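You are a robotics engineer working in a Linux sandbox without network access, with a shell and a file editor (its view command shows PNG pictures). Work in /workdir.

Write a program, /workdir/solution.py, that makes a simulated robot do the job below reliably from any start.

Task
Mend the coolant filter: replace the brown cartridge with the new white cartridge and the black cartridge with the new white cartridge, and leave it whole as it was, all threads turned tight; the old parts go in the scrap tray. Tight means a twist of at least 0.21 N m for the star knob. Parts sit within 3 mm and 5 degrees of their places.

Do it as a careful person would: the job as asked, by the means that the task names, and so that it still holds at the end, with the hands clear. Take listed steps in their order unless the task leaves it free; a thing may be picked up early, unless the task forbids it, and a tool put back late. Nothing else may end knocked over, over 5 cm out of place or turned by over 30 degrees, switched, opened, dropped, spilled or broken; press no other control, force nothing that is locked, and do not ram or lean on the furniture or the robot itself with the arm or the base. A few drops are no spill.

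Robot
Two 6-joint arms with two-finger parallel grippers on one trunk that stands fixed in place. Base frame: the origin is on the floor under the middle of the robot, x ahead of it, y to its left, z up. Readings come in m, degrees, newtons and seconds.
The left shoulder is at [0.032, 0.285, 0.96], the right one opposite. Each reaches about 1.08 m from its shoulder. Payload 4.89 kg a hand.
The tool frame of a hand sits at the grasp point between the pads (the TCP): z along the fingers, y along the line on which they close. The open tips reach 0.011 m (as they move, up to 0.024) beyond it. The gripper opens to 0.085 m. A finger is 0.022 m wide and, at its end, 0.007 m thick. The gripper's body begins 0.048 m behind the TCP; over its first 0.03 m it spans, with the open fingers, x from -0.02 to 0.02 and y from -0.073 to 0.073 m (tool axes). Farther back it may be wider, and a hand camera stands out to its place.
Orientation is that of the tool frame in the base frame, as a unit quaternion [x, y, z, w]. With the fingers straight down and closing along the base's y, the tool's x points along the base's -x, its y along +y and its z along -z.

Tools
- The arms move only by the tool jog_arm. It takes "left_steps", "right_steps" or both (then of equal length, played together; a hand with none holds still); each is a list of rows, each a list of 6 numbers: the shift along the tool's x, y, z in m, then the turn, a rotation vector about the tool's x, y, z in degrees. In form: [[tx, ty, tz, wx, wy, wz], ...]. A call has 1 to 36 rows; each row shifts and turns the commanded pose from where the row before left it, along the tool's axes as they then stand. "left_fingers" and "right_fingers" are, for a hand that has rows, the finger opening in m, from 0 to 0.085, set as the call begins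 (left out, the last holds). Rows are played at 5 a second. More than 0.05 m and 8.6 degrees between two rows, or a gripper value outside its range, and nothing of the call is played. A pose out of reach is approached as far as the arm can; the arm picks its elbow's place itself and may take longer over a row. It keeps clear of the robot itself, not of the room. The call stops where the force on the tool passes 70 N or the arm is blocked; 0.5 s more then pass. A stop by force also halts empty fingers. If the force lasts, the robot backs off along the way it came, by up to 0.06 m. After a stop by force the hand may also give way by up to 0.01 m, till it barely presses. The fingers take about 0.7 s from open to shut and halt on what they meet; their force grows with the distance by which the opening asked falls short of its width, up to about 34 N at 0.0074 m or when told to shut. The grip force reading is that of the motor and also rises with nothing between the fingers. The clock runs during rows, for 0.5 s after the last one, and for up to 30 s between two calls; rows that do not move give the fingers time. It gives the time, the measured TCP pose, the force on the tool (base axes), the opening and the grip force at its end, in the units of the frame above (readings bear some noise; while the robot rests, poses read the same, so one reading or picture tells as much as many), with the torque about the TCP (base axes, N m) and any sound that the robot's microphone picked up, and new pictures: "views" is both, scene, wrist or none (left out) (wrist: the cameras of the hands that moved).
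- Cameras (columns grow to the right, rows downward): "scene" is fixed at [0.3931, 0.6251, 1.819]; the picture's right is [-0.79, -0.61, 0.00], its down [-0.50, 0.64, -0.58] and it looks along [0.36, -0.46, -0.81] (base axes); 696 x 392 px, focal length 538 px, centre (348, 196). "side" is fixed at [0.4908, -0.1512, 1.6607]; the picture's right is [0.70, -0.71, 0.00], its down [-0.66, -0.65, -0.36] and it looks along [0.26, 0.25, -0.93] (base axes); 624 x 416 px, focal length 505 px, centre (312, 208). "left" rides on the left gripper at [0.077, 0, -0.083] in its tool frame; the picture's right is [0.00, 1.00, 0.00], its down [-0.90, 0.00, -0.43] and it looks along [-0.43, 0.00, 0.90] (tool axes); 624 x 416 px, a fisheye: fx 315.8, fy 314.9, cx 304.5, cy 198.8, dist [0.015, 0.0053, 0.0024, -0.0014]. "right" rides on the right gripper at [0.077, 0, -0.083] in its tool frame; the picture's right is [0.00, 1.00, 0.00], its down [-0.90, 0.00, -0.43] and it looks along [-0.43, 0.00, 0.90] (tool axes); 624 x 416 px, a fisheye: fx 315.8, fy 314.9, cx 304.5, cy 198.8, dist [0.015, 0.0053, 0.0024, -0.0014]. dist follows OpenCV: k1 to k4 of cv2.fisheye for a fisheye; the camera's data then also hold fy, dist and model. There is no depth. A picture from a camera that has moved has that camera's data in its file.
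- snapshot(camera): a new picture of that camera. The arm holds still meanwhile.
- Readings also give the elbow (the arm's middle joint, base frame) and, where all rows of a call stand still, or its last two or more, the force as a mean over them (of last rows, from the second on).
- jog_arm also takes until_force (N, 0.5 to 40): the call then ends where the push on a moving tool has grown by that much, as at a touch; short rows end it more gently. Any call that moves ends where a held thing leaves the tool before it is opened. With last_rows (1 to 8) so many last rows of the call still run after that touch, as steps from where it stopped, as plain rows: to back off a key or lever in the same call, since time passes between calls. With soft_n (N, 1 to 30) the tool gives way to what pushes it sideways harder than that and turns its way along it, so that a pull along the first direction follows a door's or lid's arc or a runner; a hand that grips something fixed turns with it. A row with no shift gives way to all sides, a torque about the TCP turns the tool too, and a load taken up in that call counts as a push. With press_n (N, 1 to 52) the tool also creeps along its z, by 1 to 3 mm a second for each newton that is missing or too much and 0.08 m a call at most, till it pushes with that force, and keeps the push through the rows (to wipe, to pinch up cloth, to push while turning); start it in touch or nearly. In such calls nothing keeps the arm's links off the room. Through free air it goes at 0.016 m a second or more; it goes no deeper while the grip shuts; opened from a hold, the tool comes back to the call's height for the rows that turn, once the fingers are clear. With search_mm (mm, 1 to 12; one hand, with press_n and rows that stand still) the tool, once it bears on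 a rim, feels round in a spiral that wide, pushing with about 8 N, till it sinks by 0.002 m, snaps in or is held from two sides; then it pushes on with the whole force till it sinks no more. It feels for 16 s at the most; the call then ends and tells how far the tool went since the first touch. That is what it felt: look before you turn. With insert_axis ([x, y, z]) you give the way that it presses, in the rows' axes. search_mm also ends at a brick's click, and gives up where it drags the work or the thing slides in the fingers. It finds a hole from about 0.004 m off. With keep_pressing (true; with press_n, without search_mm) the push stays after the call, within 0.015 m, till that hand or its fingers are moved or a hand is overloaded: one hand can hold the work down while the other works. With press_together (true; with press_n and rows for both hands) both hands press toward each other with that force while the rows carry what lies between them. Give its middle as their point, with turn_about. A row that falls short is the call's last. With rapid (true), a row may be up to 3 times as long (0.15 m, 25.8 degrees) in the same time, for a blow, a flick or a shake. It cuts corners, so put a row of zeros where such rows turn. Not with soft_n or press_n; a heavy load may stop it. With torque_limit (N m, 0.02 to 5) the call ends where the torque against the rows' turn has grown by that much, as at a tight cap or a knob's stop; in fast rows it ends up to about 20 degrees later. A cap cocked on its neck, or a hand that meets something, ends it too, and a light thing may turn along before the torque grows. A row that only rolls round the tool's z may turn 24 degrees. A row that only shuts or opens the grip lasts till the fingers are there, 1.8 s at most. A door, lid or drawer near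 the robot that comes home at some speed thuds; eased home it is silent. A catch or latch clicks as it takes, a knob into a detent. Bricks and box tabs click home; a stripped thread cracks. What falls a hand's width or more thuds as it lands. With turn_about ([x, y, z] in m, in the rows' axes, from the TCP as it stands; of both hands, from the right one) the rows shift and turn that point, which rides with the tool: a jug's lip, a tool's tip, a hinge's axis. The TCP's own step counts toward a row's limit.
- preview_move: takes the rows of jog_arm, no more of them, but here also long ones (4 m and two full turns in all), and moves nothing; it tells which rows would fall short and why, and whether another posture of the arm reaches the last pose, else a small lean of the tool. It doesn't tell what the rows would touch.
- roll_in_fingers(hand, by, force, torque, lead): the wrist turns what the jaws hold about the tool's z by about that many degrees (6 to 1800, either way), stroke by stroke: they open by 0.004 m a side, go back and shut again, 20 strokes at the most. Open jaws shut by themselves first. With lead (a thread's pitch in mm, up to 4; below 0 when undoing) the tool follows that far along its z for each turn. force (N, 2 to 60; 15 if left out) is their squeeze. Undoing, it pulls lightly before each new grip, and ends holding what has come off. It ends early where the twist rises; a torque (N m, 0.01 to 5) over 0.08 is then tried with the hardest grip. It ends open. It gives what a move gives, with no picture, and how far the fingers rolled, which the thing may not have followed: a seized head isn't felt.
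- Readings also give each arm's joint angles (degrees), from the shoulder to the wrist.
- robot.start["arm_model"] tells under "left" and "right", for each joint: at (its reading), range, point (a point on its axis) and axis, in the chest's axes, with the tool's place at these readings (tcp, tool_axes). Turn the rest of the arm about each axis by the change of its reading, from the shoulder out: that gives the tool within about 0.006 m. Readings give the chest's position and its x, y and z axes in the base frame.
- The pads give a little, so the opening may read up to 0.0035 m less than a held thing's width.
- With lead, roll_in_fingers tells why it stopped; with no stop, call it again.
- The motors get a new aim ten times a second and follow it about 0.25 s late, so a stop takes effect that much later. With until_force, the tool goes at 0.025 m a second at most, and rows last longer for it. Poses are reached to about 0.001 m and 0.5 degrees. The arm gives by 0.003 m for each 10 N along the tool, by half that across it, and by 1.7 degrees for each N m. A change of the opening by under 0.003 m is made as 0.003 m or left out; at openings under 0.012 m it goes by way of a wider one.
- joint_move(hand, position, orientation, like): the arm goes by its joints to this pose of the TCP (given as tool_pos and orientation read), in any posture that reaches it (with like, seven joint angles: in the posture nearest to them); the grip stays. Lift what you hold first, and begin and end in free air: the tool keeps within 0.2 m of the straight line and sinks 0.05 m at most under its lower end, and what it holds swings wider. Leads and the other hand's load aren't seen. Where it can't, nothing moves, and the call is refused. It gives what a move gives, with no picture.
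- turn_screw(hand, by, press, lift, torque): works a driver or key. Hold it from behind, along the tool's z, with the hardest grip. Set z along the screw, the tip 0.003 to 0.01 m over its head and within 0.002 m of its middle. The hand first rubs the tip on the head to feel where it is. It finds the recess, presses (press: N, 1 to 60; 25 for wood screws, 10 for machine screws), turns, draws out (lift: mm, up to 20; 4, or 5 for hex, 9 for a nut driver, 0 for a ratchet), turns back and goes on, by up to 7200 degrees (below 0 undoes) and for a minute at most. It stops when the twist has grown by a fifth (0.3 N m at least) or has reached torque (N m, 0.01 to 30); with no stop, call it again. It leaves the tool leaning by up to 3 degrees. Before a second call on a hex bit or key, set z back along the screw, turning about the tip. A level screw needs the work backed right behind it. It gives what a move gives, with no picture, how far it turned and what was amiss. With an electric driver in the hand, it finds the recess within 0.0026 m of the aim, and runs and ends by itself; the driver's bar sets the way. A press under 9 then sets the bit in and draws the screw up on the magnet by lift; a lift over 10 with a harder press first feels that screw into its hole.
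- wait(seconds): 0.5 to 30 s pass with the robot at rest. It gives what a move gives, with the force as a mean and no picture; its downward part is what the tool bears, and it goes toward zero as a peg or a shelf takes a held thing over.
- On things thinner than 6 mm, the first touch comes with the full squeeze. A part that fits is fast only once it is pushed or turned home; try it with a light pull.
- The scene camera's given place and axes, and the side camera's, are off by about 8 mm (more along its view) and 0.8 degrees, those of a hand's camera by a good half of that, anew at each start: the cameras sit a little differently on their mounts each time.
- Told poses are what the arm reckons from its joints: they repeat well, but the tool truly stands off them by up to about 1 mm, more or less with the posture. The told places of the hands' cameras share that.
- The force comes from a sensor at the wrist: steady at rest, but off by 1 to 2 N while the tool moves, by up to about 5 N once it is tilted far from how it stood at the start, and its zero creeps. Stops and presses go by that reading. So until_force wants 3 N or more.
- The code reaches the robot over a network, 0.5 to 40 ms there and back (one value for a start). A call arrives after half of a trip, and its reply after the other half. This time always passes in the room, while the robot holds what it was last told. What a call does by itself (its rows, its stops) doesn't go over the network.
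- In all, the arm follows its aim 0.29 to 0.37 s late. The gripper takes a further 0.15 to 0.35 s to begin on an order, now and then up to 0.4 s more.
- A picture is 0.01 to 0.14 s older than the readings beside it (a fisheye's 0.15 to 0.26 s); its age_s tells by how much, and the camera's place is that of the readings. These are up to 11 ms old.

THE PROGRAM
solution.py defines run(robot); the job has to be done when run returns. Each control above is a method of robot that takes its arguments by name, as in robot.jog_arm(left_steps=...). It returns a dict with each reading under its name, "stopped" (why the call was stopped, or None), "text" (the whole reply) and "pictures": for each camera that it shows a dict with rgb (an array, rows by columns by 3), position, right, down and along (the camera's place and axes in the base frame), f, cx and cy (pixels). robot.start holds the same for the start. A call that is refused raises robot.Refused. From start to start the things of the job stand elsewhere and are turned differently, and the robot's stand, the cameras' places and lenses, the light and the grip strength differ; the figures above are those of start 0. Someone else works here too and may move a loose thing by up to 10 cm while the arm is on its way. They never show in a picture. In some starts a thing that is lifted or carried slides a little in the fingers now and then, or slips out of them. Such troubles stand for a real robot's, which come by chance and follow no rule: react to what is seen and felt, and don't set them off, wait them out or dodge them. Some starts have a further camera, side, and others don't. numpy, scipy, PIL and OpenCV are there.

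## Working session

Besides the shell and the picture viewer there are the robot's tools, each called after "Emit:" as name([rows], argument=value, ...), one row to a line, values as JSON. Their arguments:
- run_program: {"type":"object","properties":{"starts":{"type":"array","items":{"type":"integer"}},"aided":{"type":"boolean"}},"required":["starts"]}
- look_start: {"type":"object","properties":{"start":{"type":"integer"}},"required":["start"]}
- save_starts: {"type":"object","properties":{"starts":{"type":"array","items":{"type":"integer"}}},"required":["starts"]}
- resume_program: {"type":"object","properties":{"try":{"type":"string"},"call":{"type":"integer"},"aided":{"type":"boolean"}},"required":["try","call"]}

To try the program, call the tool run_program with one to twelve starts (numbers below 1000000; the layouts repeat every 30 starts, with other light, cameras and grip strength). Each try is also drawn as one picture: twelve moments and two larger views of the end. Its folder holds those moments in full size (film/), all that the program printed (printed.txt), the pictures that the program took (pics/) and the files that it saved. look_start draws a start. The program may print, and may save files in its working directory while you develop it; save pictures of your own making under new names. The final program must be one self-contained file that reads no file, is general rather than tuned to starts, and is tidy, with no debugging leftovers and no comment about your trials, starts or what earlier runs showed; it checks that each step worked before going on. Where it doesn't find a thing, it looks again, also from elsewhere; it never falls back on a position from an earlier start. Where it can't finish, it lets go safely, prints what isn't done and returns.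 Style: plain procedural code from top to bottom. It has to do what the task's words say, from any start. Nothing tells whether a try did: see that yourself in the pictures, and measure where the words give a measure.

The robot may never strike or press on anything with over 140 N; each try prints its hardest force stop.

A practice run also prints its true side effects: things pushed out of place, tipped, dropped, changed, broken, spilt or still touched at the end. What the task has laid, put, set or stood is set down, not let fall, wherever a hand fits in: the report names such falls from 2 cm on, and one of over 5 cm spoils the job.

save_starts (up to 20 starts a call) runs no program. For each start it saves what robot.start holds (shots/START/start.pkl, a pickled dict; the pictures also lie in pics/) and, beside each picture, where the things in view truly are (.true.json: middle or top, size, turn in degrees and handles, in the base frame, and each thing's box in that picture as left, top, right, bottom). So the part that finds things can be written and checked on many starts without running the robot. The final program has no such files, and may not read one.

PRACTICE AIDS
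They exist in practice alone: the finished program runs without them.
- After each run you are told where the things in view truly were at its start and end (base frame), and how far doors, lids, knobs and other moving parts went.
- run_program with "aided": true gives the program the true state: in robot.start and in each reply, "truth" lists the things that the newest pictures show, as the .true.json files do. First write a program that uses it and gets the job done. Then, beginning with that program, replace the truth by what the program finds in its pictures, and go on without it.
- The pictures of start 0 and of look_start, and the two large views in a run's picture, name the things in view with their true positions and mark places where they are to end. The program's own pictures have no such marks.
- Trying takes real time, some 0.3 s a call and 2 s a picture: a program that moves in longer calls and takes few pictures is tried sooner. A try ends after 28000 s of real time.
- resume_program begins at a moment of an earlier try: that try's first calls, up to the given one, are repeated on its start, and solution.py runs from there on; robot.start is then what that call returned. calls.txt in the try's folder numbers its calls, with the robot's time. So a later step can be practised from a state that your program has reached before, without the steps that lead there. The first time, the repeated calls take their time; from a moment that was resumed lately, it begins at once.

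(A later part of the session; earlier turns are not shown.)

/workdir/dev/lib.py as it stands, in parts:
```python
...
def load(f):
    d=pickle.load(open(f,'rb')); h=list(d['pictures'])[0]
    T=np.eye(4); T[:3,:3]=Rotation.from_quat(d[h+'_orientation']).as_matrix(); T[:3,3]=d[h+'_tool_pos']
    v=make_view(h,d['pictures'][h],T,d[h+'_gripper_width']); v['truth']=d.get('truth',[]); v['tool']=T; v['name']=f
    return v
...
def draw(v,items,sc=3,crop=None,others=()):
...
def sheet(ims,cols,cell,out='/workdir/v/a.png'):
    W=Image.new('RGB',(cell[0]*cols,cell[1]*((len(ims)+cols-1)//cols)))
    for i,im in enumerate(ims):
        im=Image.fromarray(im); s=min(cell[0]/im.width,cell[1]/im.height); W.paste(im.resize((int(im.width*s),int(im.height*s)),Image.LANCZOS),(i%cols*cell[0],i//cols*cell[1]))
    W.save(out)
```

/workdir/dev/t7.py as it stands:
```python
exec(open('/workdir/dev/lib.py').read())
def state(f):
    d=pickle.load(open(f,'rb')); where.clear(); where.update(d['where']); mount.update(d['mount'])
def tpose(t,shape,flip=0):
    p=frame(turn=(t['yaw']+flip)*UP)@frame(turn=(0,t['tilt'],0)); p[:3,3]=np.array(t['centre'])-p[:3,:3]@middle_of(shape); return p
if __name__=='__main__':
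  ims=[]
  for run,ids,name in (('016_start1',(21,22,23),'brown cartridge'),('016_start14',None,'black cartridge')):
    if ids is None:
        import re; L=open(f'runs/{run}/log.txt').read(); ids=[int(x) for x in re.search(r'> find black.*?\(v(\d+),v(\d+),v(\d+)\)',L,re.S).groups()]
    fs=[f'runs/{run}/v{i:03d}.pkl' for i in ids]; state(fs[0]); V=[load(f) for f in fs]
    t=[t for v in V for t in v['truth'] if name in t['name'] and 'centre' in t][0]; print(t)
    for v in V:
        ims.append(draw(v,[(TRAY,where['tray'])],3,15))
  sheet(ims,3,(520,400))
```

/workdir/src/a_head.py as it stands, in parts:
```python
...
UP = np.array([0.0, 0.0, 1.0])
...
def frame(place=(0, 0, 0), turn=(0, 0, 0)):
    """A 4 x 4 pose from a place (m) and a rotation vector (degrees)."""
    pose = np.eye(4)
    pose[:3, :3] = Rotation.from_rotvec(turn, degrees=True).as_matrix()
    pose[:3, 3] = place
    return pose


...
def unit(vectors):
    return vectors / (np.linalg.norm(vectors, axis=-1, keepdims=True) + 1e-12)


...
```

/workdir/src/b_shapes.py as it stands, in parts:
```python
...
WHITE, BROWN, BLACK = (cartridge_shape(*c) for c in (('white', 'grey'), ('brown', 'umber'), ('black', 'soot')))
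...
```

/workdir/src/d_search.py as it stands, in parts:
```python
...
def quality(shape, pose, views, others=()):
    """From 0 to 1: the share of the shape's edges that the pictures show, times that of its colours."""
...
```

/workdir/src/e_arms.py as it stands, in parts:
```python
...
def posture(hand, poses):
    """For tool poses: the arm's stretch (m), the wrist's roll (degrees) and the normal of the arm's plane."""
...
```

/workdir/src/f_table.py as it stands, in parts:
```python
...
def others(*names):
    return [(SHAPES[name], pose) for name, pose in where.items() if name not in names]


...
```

```bash
cd /workdir && n=$(grep -n "first white cartridge has slipped" runs/020_start38/log.txt | head -1 | cut -d: -f1); tail -n +$((n-2)) runs/020_start38/log.txt | grep -v "confirm\|plan " | cut -c1-200 | head -60
```

```text
 597.2 c270 .. FORCED DROP first white cartridge [0.8661 0.0947 0.9495 y-151.2 t179.8]
The first white cartridge has slipped out of the fingers.
 601.9 c273 .. > find first white cartridge
 612.5 c279 ...  best_fit first white cartridge <100500> = (0.3200,[0.7737 0.2119 0.7784 y84.0 t90.0])  q 0.21 0.18 0.32 0.22 cpu3.2
 612.5 c279 ...  best_fit first white cartridge <282384> = (0.2427,[0.7628 0.0731 0.8299 y18.2 t153.1])  q 0.20 0.24 0.18 0.23 cpu3.9
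 612.5 c279 ... > inspect first white cartridge [0.7779 0.2527 0.7784]
 633.6 c285 ....  best_fit first white cartridge <7486> = (0.1943,[0.7885 0.2932 0.7794 y-105.0 t90.0])  q 0.16 0.19 0.23 0.17 cpu2.6
 633.6 c285 ....  best_fit first white cartridge <19872> = (0.2528,[0.7820 0.2687 0.7770 y-72.8 t61.0])  q 0.24 0.23 0.25 0.23 cpu2.2
 633.6 c285 ... < inspect = (0.2528,[0.7820 0.2687 0.7770 y-72.8 t61.0])  q 0.24 0.23 0.25 0.23 cpu5.9
 650.4 c291 ...  best_fit first white cartridge <100500> = (0.3419,[0.8578 0.2285 0.7787 y166.7 t90.0])  q 0.27 0.34 0.19 0.23 cpu3.0
 650.4 c291 ...  best_fit first white cartridge <282384> = (0.3638,[0.7889 0.1939 0.8158 y-7.2 t150.1])  q 0.25 0.22 0.36 0.30 cpu5.0
 650.4 c291 ... > inspect first white cartridge [0.8179 0.2379 0.7787]
 672.3 c297 ....  best_fit first white cartridge <7486> = (0.1281,[0.8786 0.2501 0.8320 y172.4 t90.0])  q 0.12 0.13 0.15 0.18 cpu2.1
 672.3 c297 ....  best_fit first white cartridge <19872> = (0.2342,[0.8176 0.2676 0.8192 y140.6 t141.1])  q 0.28 0.23 0.20 0.20 cpu1.7
 672.3 c297 ... < inspect = (0.2342,[0.8176 0.2676 0.8192 y140.6 t141.1])  q 0.28 0.23 0.20 0.20 cpu4.8
 686.8 c303 ...  best_fit stand <59634> = (0.3989,[0.7818 0.2738 0.7393 y-11.8 t0.0])  q 0.40 0.29 0.30 0.32 cpu3.9
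 686.8 c303 ...  best_fit first white cartridge <100500> = (0.3567,[0.8115 0.2056 0.7609 y168.9 t90.0])  q 0.36 0.33 0.33 0.31 cpu2.9
 686.8 c303 ...  best_fit first white cartridge <282384> = (0.3754,[0.8113 0.2055 0.7614 y87.2 t89.2])  q 0.36 0.38 0.36 0.29 cpu5.3
 686.8 c303 ... > inspect first white cartridge [0.7713 0.2134 0.7609]
 713.5 c309 ....  best_fit first white cartridge <7486> = (0.3170,[0.8113 0.2054 0.7618 y168.6 t90.0])  q 0.32 0.30 0.22 0.20 cpu2.4
 713.5 c309 ....  best_fit first white cartridge <19872> = (0.3446,[0.8111 0.2055 0.7616 y80.8 t89.3])  q 0.34 0.31 0.30 0.27 cpu1.8
 713.5 c309 ... < inspect = (0.3170,[0.8113 0.2054 0.7618 y168.6 t90.0])  q 0.34 0.31 0.30 0.27 cpu5.0
 728.2 c315 ...  best_fit first white cartridge <100500> = (0.2923,[0.7906 0.2070 0.7405 y-93.5 t0.0])  q 0.24 0.28 0.25 0.29 cpu3.2
 728.2 c315 ...  best_fit first white cartridge <282384> = (0.3388,[0.8111 0.2050 0.7583 y95.2 t87.0])  q 0.37 0.34 0.32 0.23 cpu5.3
 753.4 c321 ...  best_fit first white cartridge <100500> = (0.5058,[0.7480 0.2185 0.7622 y-11.3 t90.0])  q 0.49 0.49 0.51 0.15 cpu3.7
 753.4 c321 ... > inspect first white cartridge [0.7882 0.2104 0.7622]
 768.1 c327 ....  best_fit first white cartridge <7486> = (0.3054,[0.8112 0.2052 0.7617 y168.6 t90.0])  q 0.31 0.29 0.26 0.16 cpu2.7
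 768.1 c327 ....  best_fit first white cartridge <19872> = (0.3114,[0.8112 0.2052 0.7615 y-103.5 t89.5])  q 0.31 0.30 0.30 0.27 cpu2.4
 768.1 c327 ... < inspect = (0.3054,[0.8112 0.2052 0.7617 y168.6 t90.0])  q 0.31 0.30 0.30 0.27 cpu5.9
 789.2 c334 ...  best_fit first white cartridge <100500> = (0.1609,[0.8771 -0.2378 0.7621 y-104.3 t90.0])  q 0.16 0.12 0.15 0.16 cpu3.8
 789.2 c334 ...  best_fit first white cartridge <282384> = (0.2948,[0.7357 -0.0014 0.8069 y-109.1 t143.1])  q 0.29 0.28 0.28 0.19 cpu5.8
 815.7 c340 ...  best_fit first white cartridge <100500> = (0.1671,[0.5862 -0.1499 0.7583 y-179.1 t90.0])  q 0.13 0.15 0.17 0.15 cpu3.9
 815.7 c340 ...  best_fit first white cartridge <282384> = (0.4363,[0.6924 -0.0032 0.8068 y-157.5 t138.5])  q 0.34 0.44 0.30 0.32 cpu5.6
 815.7 c340 ... > inspect first white cartridge [0.7119 0.0157 0.776 ]
 843.7 c347 ....  best_fit first white cartridge <7486> = (0.1624,[0.7703 0.0403 0.7698 y-175.2 t90.0])  q 0.12 0.15 0.11 0.13 cpu3.1
 843.7 c347 ....  best_fit first white cartridge <19872> = (0.2014,[0.7049 0.0454 0.8154 y166.7 t158.9])  q 0.20 0.17 0.15 0.17 cpu2.1
 843.7 c347 ... < inspect = (0.1624,[0.7703 0.0403 0.7698 y-175.2 t90.0])  q 0.20 0.17 0.15 0.17 cpu6.2
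 860.9 c353 ...  best_fit first white cartridge <100500> = (0.3478,[0.8093 0.2071 0.7619 y168.5 t90.0])  q 0.35 0.28 0.29 0.30 cpu4.2
 860.9 c353 ...  best_fit first white cartridge <282384> = (0.4267,[0.8115 0.2105 0.7648 y-99.5 t90.2])  q 0.25 0.43 0.41 0.30 cpu5.2
 860.9 c353 ... > inspect first white cartridge [0.7691 0.2153 0.7619]
 885.1 c359 ....  best_fit first white cartridge <7486> = (0.3310,[0.8112 0.2053 0.7613 y168.5 t90.0])  q 0.33 0.25 0.20 0.24 cpu2.7
 885.1 c359 ....  best_fit first white cartridge <19872> = (0.3486,[0.8111 0.2054 0.7613 y-105.3 t89.6])  q 0.35 0.29 0.30 0.27 cpu2.1
 885.1 c359 ... < inspect = (0.3310,[0.8112 0.2053 0.7613 y168.5 t90.0])  q 0.35 0.29 0.30 0.27 cpu5.9
 905.8 c366 ...  best_fit first white cartridge <100500> = (0.2323,[0.9852 -0.3705 0.7609 y-96.9 t90.0])  q 0.24 0.23 0.26 0.20 cpu3.6
 905.8 c366 ...  best_fit first white cartridge <282384> = (0.3242,[0.9958 -0.1155 0.7536 y177.0 t34.4])  q 0.28 0.32 0.30 0.22 cpu5.1
 905.8 c366 ... > inspect first white cartridge [ 0.9756 -0.1269  0.7874]
 928.3 c372 ....  best_fit first white cartridge <7486> = (0.1864,[0.9138 -0.1445 0.7627 y12.1 t90.0])  q 0.14 0.16 0.13 0.19 cpu2.6
 928.3 c372 ....  best_fit first white cartridge <19872> = (0.1799,[0.9793 -0.0938 0.7376 y-101.2 t14.4])  q 0.18 0.13 0.16 0.17 cpu1.8
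 928.3 c372 ... < inspect = (0.1864,[0.9138 -0.1445 0.7627 y12.1 t90.0])  q 0.18 0.13 0.16 0.17 cpu5.3
 928.3 c372 . > put_on_table first white cartridge
 928.3 c372 .. > take first white cartridge l:0.016:[-0.0193 0.0052 0.0780 y-15.0 t90.0]
 949.9 c378 ... l 6 {'until_force': 6} [0.7330 0.2169 0.7797 y168.3 t164.8] F [-0.5, -1.3, -0.5] Tz 0.01 w 0.0259 
 951.1 c379 .. < take = True [0.8106 0.2061 0.7604 y168.6 t90.0] ERR [ 2.4  2.2 -0.6] Ty-102.0 Tt90 q 0.35 cpu0.2
 952.4 c380 .. l 3 {'until_force': 8} [0.7332 0.2169 0.7938 y168.3 t164.8] F [-0.5, -1.3, -1.5] Tz -0.02 w 0.0161 
 952.4 c380 ..  lift_clear first white cartridge l:0.016:[-0.0193 0.0052 0.0780 y-15.0 t90.0] = True [0.8107 0.2061 0.7749 y17.9 t90.3] ERR [ 2.6  2.5 13.7] Ty-102.0 Tt90 q cpu0.0
 952.4 c380 .. > carry first white cartridge l:0.016:[-0.0193 0.0052 0.0780 y-15.0 t90.0] T:None:1797
 954.4 c381 ... l 17 {} [0.7400 0.2342 0.8831 y167.8 t165.1] F [-0.8, -1.7, -0.3] Tz -0.02 w 0.0 stopped in row 6 (left hand): the held thing left the tool; the commanded pose is now the measured o
The first white cartridge has slipped out of the fingers.
 956.7 c383 ... > find first white cartridge
 968.7 c389 ....  best_fit first white cartridge <100500> = (0.4428,[0.6287 0.2531 0.7607 y-115.1 t90.0])  q 0.44 0.35 0.18 0.17 cpu4.1
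```

```bash
cd /workdir && n=$(grep -n "FORCED DROP black" runs/020_start41/log.txt | head -1 | cut -d: -f1); tail -n +$((n-2)) runs/020_start41/log.txt | grep -v "confirm" | cut -c1-200 | head -32; grep -i -B1 -A3 "dropped" runs/020_start41/*.txt | grep -v "^runs/020_start41/log" | cut -c1-400 | head; ls runs/020_start41 | grep -v pkl
```

```text
 926.8 c370 ..  plan black cartridge T:tray:264 = (r:0.016:[-0.0000 0.0000 0.0902 y135.0 t180.0],[0.7475 -0.1284 0.7460 y60.0 t0.0])  q cpu0.1
 931.6 c372 .. r 4 {} [0.7480 -0.1286 0.8766 y-164.6 t179.8] F [-0.2, 1.4, 1.0] Tz 0.0 w 0.0288  heard: thud
 931.6 c372 .. FORCED DROP black cartridge [0.7480 -0.1286 0.8766 y-164.6 t179.8]
The black cartridge has slipped out of the fingers.
 935.5 c375 .. > find black cartridge
 947.0 c381 ...  best_fit black cartridge <100500> = (0.5484,[0.6871 -0.1649 0.7440 y-83.7 t0.0])  q 0.55 0.28 0.12 0.12 cpu4.6
 947.0 c381 ... > inspect black cartridge [ 0.6871 -0.1649  0.785 ]
 962.8 c387 ....  best_fit black cartridge <7486> = (0.6331,[0.6878 -0.1650 0.7445 y-94.2 t0.0])  q 0.63 0.25 0.15 0.18 cpu2.9
 962.8 c387 ....  best_fit black cartridge <19872> = (0.6534,[0.6872 -0.1650 0.7445 y52.4 t0.6])  q 0.65 0.69 0.51 0.18 cpu2.2
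 962.8 c387 ... < inspect = (0.6331,[0.6878 -0.1650 0.7445 y-94.2 t0.0])  q 0.65 0.69 0.51 0.18 cpu6.1
 962.8 c387 .  plan black cartridge T:tray:264 = (r:0.016:[0.0000 -0.0000 0.0902 y-75.0 t180.0],[0.7476 -0.1730 0.7460 y-90.0 t0.0])  q cpu1.9
 962.8 c387 .  plan black cartridge T:tray:264 = (r:0.016:[0.0000 -0.0000 0.0902 y-75.0 t180.0],[0.7476 -0.1730 0.7460 y-90.0 t0.0])  q cpu1.8
 962.8 c387 . > take black cartridge r:0.016:[0.0000 -0.0000 0.0902 y-75.0 t180.0]
 978.9 c391 .. r 6 {'until_force': 6} [0.6880 -0.1648 0.8349 y-170.1 t179.8] F [-0.3, 1.2, 0.2] Tz 0.0 w 0.0403 
 980.3 c392 . < take = True [0.6877 -0.1650 0.7448 y-95.1 t0.0] ERR [-0.3 -0.  -1.2] Ty-117.0 Tt0 q 0.63 cpu0.5
 981.6 c393 . r 3 {'until_force': 8} [0.6878 -0.1650 0.8490 y-170.1 t179.8] F [-1.3, 1.1, -0.9] Tz -0.02 w 0.0156 
 981.6 c393 .  lift_clear black cartridge r:0.016:[0.0000 -0.0000 0.0902 y-75.0 t180.0] = True [0.6876 -0.1652 0.7588 y-95.1 t0.2] ERR [-0.3 -0.1 12.8] Ty-117.0 Tt0 q cpu0.0
 981.6 c393 . > carry black cartridge r:0.016:[0.0000 -0.0000 0.0902 y-75.0 t180.0] T:tray:264
 981.6 c393 ..  plan black cartridge T:tray:264 = (r:0.016:[0.0000 -0.0000 0.0902 y-75.0 t180.0],[0.7472 -0.1732 0.7460 y-90.1 t0.0])  q cpu0.1
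 983.8 c395 ..  grip_as_seen black cartridge r:0.016:[0.0000 -0.0000 0.0902 y-75.0 t180.0] = r:0.016:[-0.0003 0.0003 0.0895 y-75.0 t179.9] [0.7468 -0.1733 0.7870 y-90.1 t0.5] ERR [-0.5 -0.1 -1. ] Ty-1
 983.8 c395 . < carry = (r:0.016:[-0.0003 0.0003 0.0895 y-75.0 t179.9],[0.7473 -0.1729 0.7460 y-90.1 t0.0]) [0.7468 -0.1733 0.7870 y-90.1 t0.5] ERR [-0.5 -0.1 -1. ] Ty-112.0 Tt1 q 0.54 cpu0.5
 983.8 c395 . > set_down black cartridge r:0.016:[-0.0003 0.0003 0.0895 y-75.0 t179.9] [0.7473 -0.1729 0.7460 y-90.1 t0.0]
 990.0 c401 .. r 10 {'until_force': 4} [0.7480 -0.1725 0.8351 y-165.1 t179.7] F [-0.3, 1.1, 0.4] Tz 0.0 w 0.0156 stopped in row 5 (right hand): the force on the tool changed by as much as was asked; t
 990.0 c401 ..  lower right 0.0260 = 0.0133  q cpu0.0
 993.3 c404  > fit second white cartridge [-0.0320 0.0000 0.0180 y0.0 t0.0] T:housing:24 0.0640
 993.3 c404 .  plan second white cartridge T:housing:24 = (l:0.016:[-0.0000 -0.0000 0.0902 y-150.0 t180.0],[0.8155 0.0489 0.7580 y-11.8 t0.0])  q cpu0.2
 993.3 c404 . > take second white cartridge l:0.016:[-0.0000 -0.0000 0.0902 y-150.0 t180.0]
1005.5 c410 .. l 6 {'until_force': 6} [0.8792 0.3433 0.8370 y-139.8 t180.0] F [0.0, -0.6, 0.0] Tz 0.04 w 0.0403 
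1006.9 c411 . < take = True [0.8791 0.3435 0.7471 y10.2 t0.0] ERR [-0.9 -2.5  0.1] Ty-80.0 Tt0 q 0.71 cpu0.4
1008.1 c412 . l 3 {'until_force': 8} [0.8791 0.3430 0.8512 y-139.8 t180.0] F [-0.1, 0.0, -1.6] Tz -0.01 w 0.0161 
1008.1 c412 .  lift_clear second white cartridge l:0.016:[-0.0000 -0.0000 0.0902 y-150.0 t180.0] = True [0.8791 0.3430 0.7610 y10.2 t0.0] ERR [-0.9 -3.  14. ] Ty-80.0 Tt0 q cpu0.0
1008.1 c412 . > carry second white cartridge l:0.016:[-0.0000 -0.0000 0.0902 y-150.0 t180.0] T:housing:24
calls.txt
film
film.png
log.txt
pics
printed.txt
solution.py
```

```bash
cd /workdir && for s in 020_start30 020_start32 020_start34 020_start39 020_start41 019_start0 019_start2 019_start4 019_start6 019_start8 019_start9; do echo == $s; grep -A9 "FORCED DROP b" runs/$s/log.txt | grep "FORCED\|> inspect" | cut -c1-120; awk '/> set_down b/{f=1} f&&/lower /{print; f=0}' runs/$s/log.txt | cut -c1-70 | head -4;  done; cat runs/020_start41/printed.txt | cut -c1-600 | tail -5
```

```text
== 020_start30
 516.8 c225 .. FORCED DROP brown cartridge [0.7144 -0.1950 0.9096 y150.2 t179.9]
 533.6 c234 ... > inspect brown cartridge [ 0.721  -0.2278  0.7663]
 572.7 c254 ..  lower right 0.0260 = 0.0147  q cpu0.0
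 695.3 c313 ..  lower right 0.0260 = 0.0142  q cpu0.0
== 020_start32
1332.0 c534 .. FORCED DROP black cartridge [0.8418 -0.1883 0.9494 y-135.1 t177.5]
 473.4 c231 ..  lower left 0.0260 = 0.0132  q cpu0.0
1386.3 c563 ..  lower right 0.0260 = 0.0144  q cpu0.0
== 020_start34
 716.4 c305 .. FORCED DROP brown cartridge [0.8029 -0.1142 0.9507 y135.4 t175.0]
 736.1 c315 ... > inspect brown cartridge [ 0.8111 -0.0421  0.8123]
 969.5 c409 ... FORCED DROP black cartridge [0.7561 -0.0213 0.9500 y135.3 t179.8]
 989.5 c419 .... > inspect black cartridge [0.9566 0.0267 0.7609]
 785.7 c331 ..  lower right 0.0260 = 0.0206  q cpu0.0
1046.8 c442 ...  lower left 0.0260 = 0.0168  q cpu0.0
1069.2 c459 ...  lower left 0.0260 = 0.0125  q cpu0.0
1088.1 c473 ...  lower left 0.0260 = 0.0130  q cpu0.0
== 020_start39
 431.1 c189 .. FORCED DROP brown cartridge [0.7058 -0.1616 0.9444 y-133.3 t179.5]
 446.4 c198 ... > inspect brown cartridge [ 0.7113 -0.1065  0.7789]
 489.3 c218 ..  lower right 0.0260 = 0.0145  q cpu0.0
 603.6 c270 ..  lower right 0.0260 = 0.0144  q cpu0.0
== 020_start41
 931.6 c372 .. FORCED DROP black cartridge [0.7480 -0.1286 0.8766 y-164.6 t179.8]
 947.0 c381 ... > inspect black cartridge [ 0.6871 -0.1649  0.785 ]
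 400.6 c180 ..  lower left 0.0260 = 0.0136  q cpu0.0
 990.0 c401 ..  lower right 0.0260 = 0.0133  q cpu0.0
== 019_start0
 513.1 c240 .. FORCED DROP black cartridge [0.8030 -0.1917 0.8760 y164.5 t179.7]
 527.9 c249 ... > inspect black cartridge [0.8019 -0.1920 0.7448 y-162.2 t0.2]
 417.6 c188 ..  lower right 0.0260 = 0.0138  q cpu0.0
== 019_start2
== 019_start4
== 019_start6
 382.5 c181 .. FORCED DROP brown cartridge [0.6914 -0.1675 0.8761 y-164.9 t180.0]
 398.5 c190 ... > inspect brown cartridge [0.6905 -0.1680 0.7435 y-47.5 t0.4]
 534.8 c265 .. FORCED DROP black cartridge [0.7247 -0.0772 0.9505 y-158.0 t179.7]
 550.6 c274 ... > inspect black cartridge [0.6784 0.0169 0.7588 y60.5 t6.7]
 431.6 c206 ..  lower right 0.0260 = 0.0139  q cpu0.0
 598.1 c294 ..  lower right 0.0260 = 0.0131  q cpu0.0
== 019_start8
== 019_start9
The second knob has slipped out of the fingers. | The first white cartridge has slipped out of the fingers. | The black cartridge has slipped out of the fingers. | The second white cartridge has slipped out of the fingers. | The lid has slipped out of the fingers. | Stopped: there is no way to take the lid to a free place. Not done: put the lid back, tighten the first knob, 
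```

```bash
cd /workdir && n=$(grep -n "> scrap brown" runs/020_start41/log.txt | head -1 | cut -d: -f1); tail -n +$n runs/020_start41/log.txt | cut -c1-220 | head -22; n=$(grep -n "FORCED DROP black" runs/020_start32/log.txt | head -1 | cut -d: -f1); tail -n +$((n-1)) runs/020_start32/log.txt | grep -v "confirm" | cut -c1-200 | head -14
```

```text
 379.3 c170  > scrap brown cartridge
 379.3 c170 .  plan brown cartridge T:tray:556 = (l:0.016:[-0.0000 0.0000 0.0902 y135.0 t180.0],[0.6568 -0.1137 0.7460 y45.0 t0.0])  q cpu1.6
 379.3 c170 . > take brown cartridge l:0.016:[-0.0000 0.0000 0.0902 y135.0 t180.0]
 383.7 c172 ..  confirm housing (v23) = True [0.8304 0.0765 0.7400 y63.2 t0.0] ERR [ 0.4 -0.5  0. ] Ty-117.0 Tt0 q 0.60 cpu0.2
 383.7 c172 ..  confirm brown cartridge (v23) = True [0.8447 0.1050 0.7575 y63.3 t0.0] ERR [-0.3 -1.  -0.5] Ty-117.0 Tt0 q 0.64 cpu0.1
 386.9 c174 .. l 6 {'until_force': 6} [0.8454 0.1048 0.8472 y-161.8 t179.8] F [0.0, 0.1, -0.1] Tz 0.06 w 0.0401 
 388.6 c175 . < take = True [0.8447 0.1050 0.7575 y63.3 t0.0] ERR [-0.3 -1.  -0.5] Ty-117.0 Tt0 q 0.64 cpu0.5
 392.6 c176 . l 17 {'until_force': 8} [0.8451 0.1051 0.9303 y-161.8 t179.8] F [0.5, 0.4, -1.2] Tz 0.02 w 0.0161 
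 392.6 c176 .  lift_clear brown cartridge l:0.016:[-0.0000 0.0000 0.0902 y135.0 t180.0] = True [0.8450 0.1055 0.8401 y63.2 t0.2] ERR [ 0.1 -0.7 82.1] Ty-117.0 Tt0 q cpu0.0
 392.6 c176 . > carry brown cartridge l:0.016:[-0.0000 0.0000 0.0902 y135.0 t180.0] T:tray:556
 392.6 c176 ..  plan brown cartridge T:tray:556 = (l:0.016:[-0.0000 0.0000 0.0902 y135.0 t180.0],[0.6568 -0.1137 0.7460 y45.0 t0.0])  q cpu0.1
 397.8 c178 ..  grip_as_seen brown cartridge l:0.016:[-0.0000 0.0000 0.0902 y135.0 t180.0] = l:0.016:[0.0011 0.0001 0.0895 y135.0 t179.5] [0.6581 -0.1160 0.7884 y45.4 t0.5] ERR [-0.2 -0.8 -0.6] Ty-134.0 Tt0 q 0.53 0.44 0
 397.8 c178 ..  confirm tray (v24) = True [0.7023 -0.1442 0.7400 y-7.4 t0.0] ERR [-0.7 -1.2  0. ] Ty-97.0 Tt0 q 0.48 cpu0.1
 397.8 c178 . < carry = (l:0.016:[0.0011 0.0001 0.0895 y135.0 t179.5],[0.6572 -0.1144 0.7460 y45.2 t0.0]) [0.6581 -0.1160 0.7884 y45.4 t0.5] ERR [-0.2 -0.8 -0.6] Ty-134.0 Tt0 q 0.48 cpu0.4
 397.8 c178 . > set_down brown cartridge l:0.016:[0.0011 0.0001 0.0895 y135.0 t179.5] [0.6572 -0.1144 0.7460 y45.2 t0.0]
 400.6 c180 .. l 10 {'until_force': 4} [0.6579 -0.1136 0.8351 y180.0 t179.5] F [-0.2, 0.3, 0.2] Tz 0.04 w 0.0161 stopped in row 5 (left hand): the force on the tool changed by as much as was asked; the commanded p
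 400.6 c180 ..  lower left 0.0260 = 0.0136  q cpu0.0
 403.7 c183 ..  confirm tray (v25) = True [0.7025 -0.1440 0.7400 y-7.3 t0.0] ERR [-0.5 -1.   0. ] Ty-97.0 Tt0 q 0.49 cpu0.1
 403.7 c183 ..  confirm brown cartridge (v25) = True [0.6564 -0.1143 0.7458 y45.3 t0.0] ERR [-0.6 -0.3 -0.2] Ty-135.0 Tt0 q 0.69 cpu0.1
 403.7 c183  > fit first white cartridge [0.0320 0.0000 0.0180 y0.0 t0.0] T:housing:24 0.0640
 403.7 c183 .  plan first white cartridge T:housing:24 = (l:0.016:[-0.0000 -0.0000 0.0902 y-165.0 t180.0],[0.8448 0.1051 0.7580 y3.2 t0.0])  q cpu0.3
 403.7 c183 . > take first white cartridge l:0.016:[-0.0000 -0.0000 0.0902 y-165.0 t180.0]
1332.0 c534 .. r 4 {} [0.8418 -0.1883 0.9494 y-135.1 t177.5] F [-0.9, 0.7, -0.6] Tz -0.02 w 0.0281  heard: thud hardest press of base, trunk or arm so far: 79 N stops so far: 1
1332.0 c534 .. FORCED DROP black cartridge [0.8418 -0.1883 0.9494 y-135.1 t177.5]
1333.5 c535 .. r 1 {} [0.8418 -0.1883 0.9496 y-135.1 t177.5] F [-0.6, 1.0, -0.6] Tz -0.02 w 0.0  hardest press of base, trunk or arm so far: 79 N stops so far: 1
The black cartridge has slipped out of the fingers.
1335.0 c536 .. r 1 {} [0.8418 -0.1883 0.9496 y-135.1 t177.5] F [-0.9, 0.9, -0.5] Tz -0.03 w 0.04  hardest press of base, trunk or arm so far: 79 N stops so far: 1
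1336.1 c537 .. r 2 {} [0.8417 -0.1879 0.9844 y-135.1 t177.6] F [-0.4, 0.6, -0.5] Tz -0.04 w 0.04  hardest press of base, trunk or arm so far: 79 N stops so far: 1
1336.1 c537 .. > find black cartridge
1338.3 c538 ... r 7 {} [0.8419 -0.1871 0.9803 y-83.0 t179.7] F [-0.5, -0.3, -0.2] Tz -0.02 w 0.0852  hardest press of base, trunk or arm so far: 79 N stops so far: 1
1342.3 c540 ... r 11 {} [0.8430 -0.1877 0.9805 y-172.7 t179.9] F [-0.4, 0.3, -0.7] Tz -0.01 w 0.0852  hardest press of base, trunk or arm so far: 79 N stops so far: 1
1346.3 c542 ... r 11 {} [0.8423 -0.1872 0.9792 y97.0 t179.9] F [-0.4, 0.4, -0.2] Tz -0.02 w 0.0852  hardest press of base, trunk or arm so far: 79 N stops so far: 1
1347.2 c543 ...  best_fit black cartridge <100500> = (0.7222,[0.8663 -0.0955 0.7385 y-83.0 t0.0])  q 0.72 0.27 0.19 0.15 cpu3.7
1347.2 c543 ... > inspect black cartridge [ 0.8663 -0.0955  0.7795]
1353.1 c544 .... r 3 {} [0.8734 -0.1247 0.8962 y103.0 t179.7] F [-0.1, 0.2, -0.6] Tz 0.0 w 0.0852  hardest press of base, trunk or arm so far: 79 N stops so far: 1
1357.0 c546 .... r 11 {} [0.8956 -0.0893 0.8959 y-166.9 t179.8] F [0.0, -0.2, -0.3] Tz -0.01 w 0.0852  hardest press of base, trunk or arm so far: 79 N stops so far: 1
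```

```bash
cd /workdir && cat > /tmp/a.py <<'EOF'
exec(open('/workdir/dev/t7.py').read().split("if __name__")[0])
import re
L=open('runs/020_start38/log.txt').read()
fs=sorted(glob.glob('runs/020_start38/v*.pkl'))
ts=[(pickle.load(open(f,'rb'))['t'],f) for f in fs]
a=[f for t,f in ts if 690<t<714]; b=[f for t,f in ts if 957<t<990][-3:]
print(a,b)
ims=[]
for grp,P in ((a[-3:],frame((0.8113,0.2054,0.7618),168.6*UP)@frame(turn=(0,90,0))),(b,frame((0.6287,0.2531,0.7607),-115.1*UP)@frame(turn=(0,90,0)))):
    state(grp[0])
    for f in grp:
        v=load(f); ims.append(draw(v,[(WHITE,P)],3,40,others())); print(f,round(quality(WHITE,P,[v],others()),2))
sheet(ims,3,(500,380))
EOF
python3 /tmp/a.py; n=$(grep -n "first white cartridge has slipped" runs/020_start38/log.txt | tail -1 | cut -d: -f1); tail -n +$n runs/020_start38/log.txt | grep "inspect" | cut -c1-160
```

```text
['runs/020_start38/v061.pkl', 'runs/020_start38/v062.pkl', 'runs/020_start38/v063.pkl'] ['runs/020_start38/v096.pkl', 'runs/020_start38/v097.pkl', 'runs/020_start38/v098.pkl']
runs/020_start38/v061.pkl 0.43
runs/020_start38/v062.pkl 0.3
runs/020_start38/v063.pkl 0.12
runs/020_start38/v096.pkl 0.0
runs/020_start38/v097.pkl 0.43
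runs/020_start38/v098.pkl 0.37
 968.7 c389 .... > inspect first white cartridge [0.6113 0.2159 0.7607]
 994.5 c395 .... < inspect = (0.2882,[0.6298 0.2557 0.7585 y-115.2 t90.0])  q 0.34 0.28 0.21 0.23 cpu6.5
1011.2 c401 .... > inspect first white cartridge [0.6108 0.2184 0.7579]
1034.4 c407 .... < inspect = (0.2675,[0.6295 0.2558 0.7587 y-115.1 t90.0])  q 0.30 0.27 0.24 0.24 cpu5.8
1051.0 c413 .... > inspect first white cartridge [0.8347 0.2821 0.7755]
1072.5 c419 .... < inspect = (0.2345,[0.8180 0.2658 0.8168 y-122.0 t149.9])  q 0.23 0.26 0.19 0.22 cpu4.7
1087.2 c425 .... > inspect first white cartridge [0.6286 0.2568 0.7864]
1109.6 c431 .... < inspect = (0.2965,[0.6204 0.2359 0.7411 y-97.7 t0.0])  q 0.28 0.30 0.23 0.29 cpu5.9
1125.8 c437 .... > inspect first white cartridge [0.6123 0.219  0.7618]
1147.0 c443 .... < inspect = (0.2693,[0.6297 0.2568 0.7613 y-114.7 t90.0])  q 0.29 0.28 0.25 0.22 cpu5.8
1164.1 c449 .... > inspect first white cartridge [0.8164 0.2379 0.7795]
1187.6 c455 .... < inspect = (0.2505,[0.8169 0.2671 0.8198 y135.7 t145.5])  q 0.26 0.25 0.20 0.19 cpu6.5
1235.8 c468 .... > inspect first white cartridge [0.6947 0.0221 0.7817]
1262.7 c475 .... < inspect = (0.1928,[0.7024 0.0417 0.7494 y-95.3 t0.0])  q 0.18 0.20 0.12 0.17 cpu5.5
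1283.0 c482 .... > inspect first white cartridge [ 0.9762 -0.1209  0.7728]
1304.7 c488 .... < inspect = (0.1617,[0.9140 -0.1426 0.7622 y12.1 t90.0])  q 0.17 0.18 0.14 0.18 cpu6.0
```

View /workdir/v/a.png

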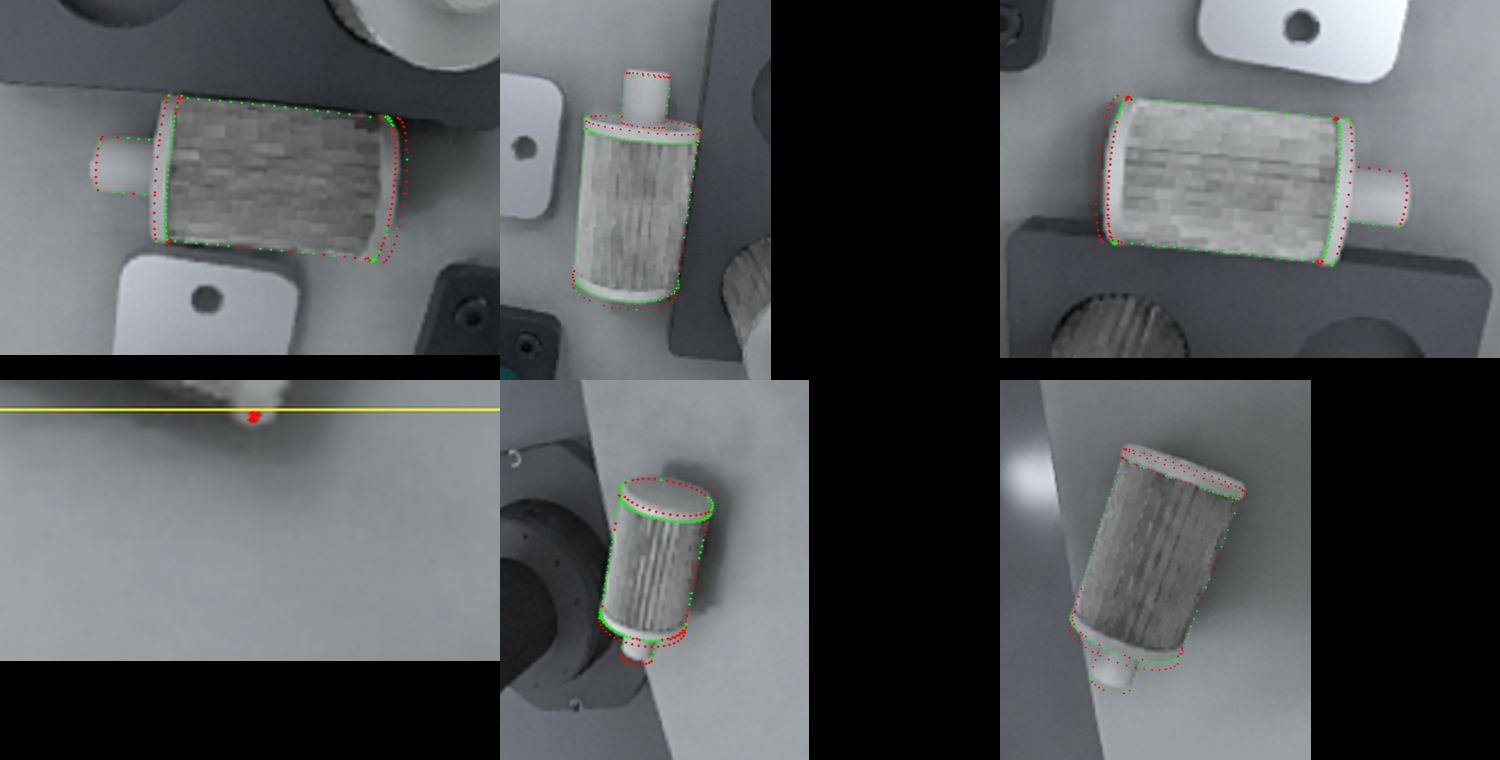

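```bash
cd /workdir && grep -l "hardest press" runs/*/log.txt; n=$(grep -n "hardest press" runs/020_start32/log.txt | head -1 | cut -d: -f1); tail -n +$((n-12)) runs/020_start32/log.txt | head -18 | cut -c1-330
```

```text
runs/020_start32/log.txt
 378.6 c177 .. > take second knob r:0.031:[-0.0148 0.0086 0.0349 y-30.0 t120.0]
 385.7 c179 ...  confirm second knob (v21) = True [0.9225 -0.0858 0.7535 y-1.7 t90.0] ERR [ 0.   0.7 -0.5] Ty-1.0 Tt90 q 0.66 cpu0.1
 388.9 c181 ... r 6 {'until_force': 6} [0.9209 -0.1211 0.7708 y-91.6 t150.1] F [-0.7, 2.2, -0.2] Tz -0.09 w 0.0504 
 390.9 c182 .. < take = True [0.9225 -0.0858 0.7535 y-1.7 t90.0] ERR [ 0.   0.7 -0.5] Ty-1.0 Tt90 q 0.66 cpu0.2
 392.2 c183 .. r 3 {'until_force': 8} [0.9207 -0.1214 0.7841 y-91.6 t150.3] F [-0.9, 2.3, -1.4] Tz -0.12 w 0.0319 
 392.2 c183 ..  lift_clear second knob r:0.031:[-0.0148 0.0086 0.0349 y-30.0 t120.0] = True [0.9217 -0.0866 0.7668 y-2.0 t89.7] ERR [-0.8 -0.1 12.9] Ty-1.0 Tt90 q cpu0.0
 392.2 c183 .. > carry second knob r:0.031:[-0.0148 0.0086 0.0349 y-30.0 t120.0] T:None:2412
 392.2 c183 ...  plan second knob T:None:2412 = (r:0.031:[-0.0148 0.0086 0.0349 y-30.0 t120.0],[0.9422 -0.1011 0.7400 y75.0 t0.0])  q cpu0.1
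 399.6 c184 ... r 33 {} [0.9303 -0.1133 0.7969 y44.6 t119.8] F [-2.1, 3.9, -0.3] Tz -0.67 w 0.0319  the right forearm leant on something, up to 8 N
 400.5 c185 ...  grip_as_seen second knob r:0.031:[-0.0148 0.0086 0.0349 y-30.0 t120.0] = r:0.031:[-0.0145 0.0088 0.0361 y-29.5 t120.2] [0.9425 -0.1012 0.7609 y75.1 t0.7] ERR [-0.5 -0.3 -0.6] Ty75.0 Tt0 q 0.57 0.55 0.28 0.28 cpu0.1
 400.5 c185 .. < carry = (r:0.031:[-0.0145 0.0088 0.0361 y-29.5 t120.2],[0.9422 -0.1011 0.7400 y75.0 t0.0]) [0.9425 -0.1012 0.7609 y75.1 t0.7] ERR [-0.5 -0.3 -0.6] Ty75.0 Tt0 q 0.57 0.55 0.28 0.28 cpu0.3
 400.5 c185 .. > set_down second knob r:0.031:[-0.0145 0.0088 0.0361 y-29.5 t120.2] [0.9422 -0.1011 0.7400 y75.0 t0.0]
 401.5 c186 ... r 1 {} [0.9317 -0.1144 0.7970 y46.2 t119.7] F [-1.7, 4.2, 0.5] Tz -0.65 w 0.0319  the right forearm leant on something, up to 60 N hardest press of base, trunk or arm so far: 60 N
 402.4 c187 ... r 1 {} [0.9317 -0.1143 0.7982 y46.4 t119.5] F [-2.0, 3.5, 0.4] Tz -0.62 w 0.0319  the right forearm leant on something, up to 60 N hardest press of base, trunk or arm so far: 60 N
 403.3 c188 ... r 1 {} [0.9305 -0.1130 0.7985 y46.4 t119.5] F [-1.7, 3.9, 0.1] Tz -0.63 w 0.0319  the right forearm leant on something, up to 56 N hardest press of base, trunk or arm so far: 60 N
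 404.2 c189 ... r 1 {} [0.9299 -0.1117 0.7983 y46.4 t119.5] F [-1.6, 3.6, 0.0] Tz -0.6 w 0.0319  the right forearm leant on something, up to 56 N hardest press of base, trunk or arm so far: 60 N
 405.1 c190 ... r 1 {} [0.9291 -0.1108 0.7982 y46.6 t119.5] F [-1.5, 3.8, 0.0] Tz -0.62 w 0.0319  the right forearm leant on something, up to 52 N hardest press of base, trunk or arm so far: 60 N
 406.2 c191 ... r 10 {'until_force': 4} [0.9300 -0.1100 0.7997 y47.0 t119.2] F [-1.9, 4.3, -0.2] Tz -0.69 w 0.0319 stopped in row 3 (right hand): the arm was blocked (forearm on something outside); the commanded pos the right forearm leant on something, up to 80 N hardest press of base, trunk or arm so far: 79 N stops so far: 1
```

```bash
cd /workdir && cat > /tmp/a.py <<'EOF'
exec(open('/workdir/dev/t7.py').read().split("if __name__")[0])
S=pickle.load(open(glob.glob('shots/0/start.pkl')[0],'rb')); M=S['arm_model']['right']
print(M)
d=pickle.load(open('runs/020_start32/v022.pkl','rb')); print(d['t'],d['right_joint angles'],d['right_elbow'],d['right_tool_pos'],d['right_orientation'])
T=np.eye(4); T[:3,:3]=Rotation.from_quat(d['right_orientation']).as_matrix(); T[:3,3]=d['right_tool_pos']
way=T[:3,2]; st,roll,n=posture('right',T); w=T[:3,3]-.242*way; j=w-0.1*unit(np.cross(way,n)); print(way,w,j,n, d['where']['tray'][:3,3])
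EOF
python3 /tmp/a.py
```

```text
{'at': [0.89, 13.4, 0.0, 90.26, 103.62, 90.0, 0.9], 'range': [[-170.0, 170.0], [-95.0, 112.0], [0.0, 0.0], [2.0, 164.0], [-66.0, 273.0], [-170.0, 170.0], [-175.0, 175.0]], 'point': [[0.06, -0.42, 0.0], [0.0579, -0.282, 0.0], [0.0579, -0.282, 0.0], [0.1584, -0.4115, 0.4134], [0.5392, -0.4056, 0.3209], [0.5373, -0.2786, 0.3209], [0.6372, -0.277, 0.2208]], 'axis': [[0.0, 0.0, 1.0], [-0.0155, 0.9999, 0.0], [0.0, 0.0, 0.0], [-0.0155, 0.9999, 0.0], [0.0155, -0.9999, 0.0], [-0.9999, -0.0155, 0.0006], [-0.0006, 0.0001, -1.0]], 'slides': [False, False, False, False, False, False, False], 'tcp': [0.6371, -0.277, 0.0788], 'tool_axes': [[-1.0, 0.0002, 0.0006], [0.0002, 1.0, 0.0001], [-0.0006, 0.0001, -1.0]]}
400.5 [1.8, 67.8, 0.0, 68.2, 187.7, 53.3, 155.1] [0.4531, -0.3999, 1.12] [0.9303, -0.1133, 0.7969] [0.799, 0.331, 0.462, -0.195]
[ 0.61   0.618 -0.497] [ 0.783 -0.263  0.917] [ 0.721 -0.265  0.839] [-0.032  0.999  0.   ] [ 0.797 -0.207  0.74 ]
```

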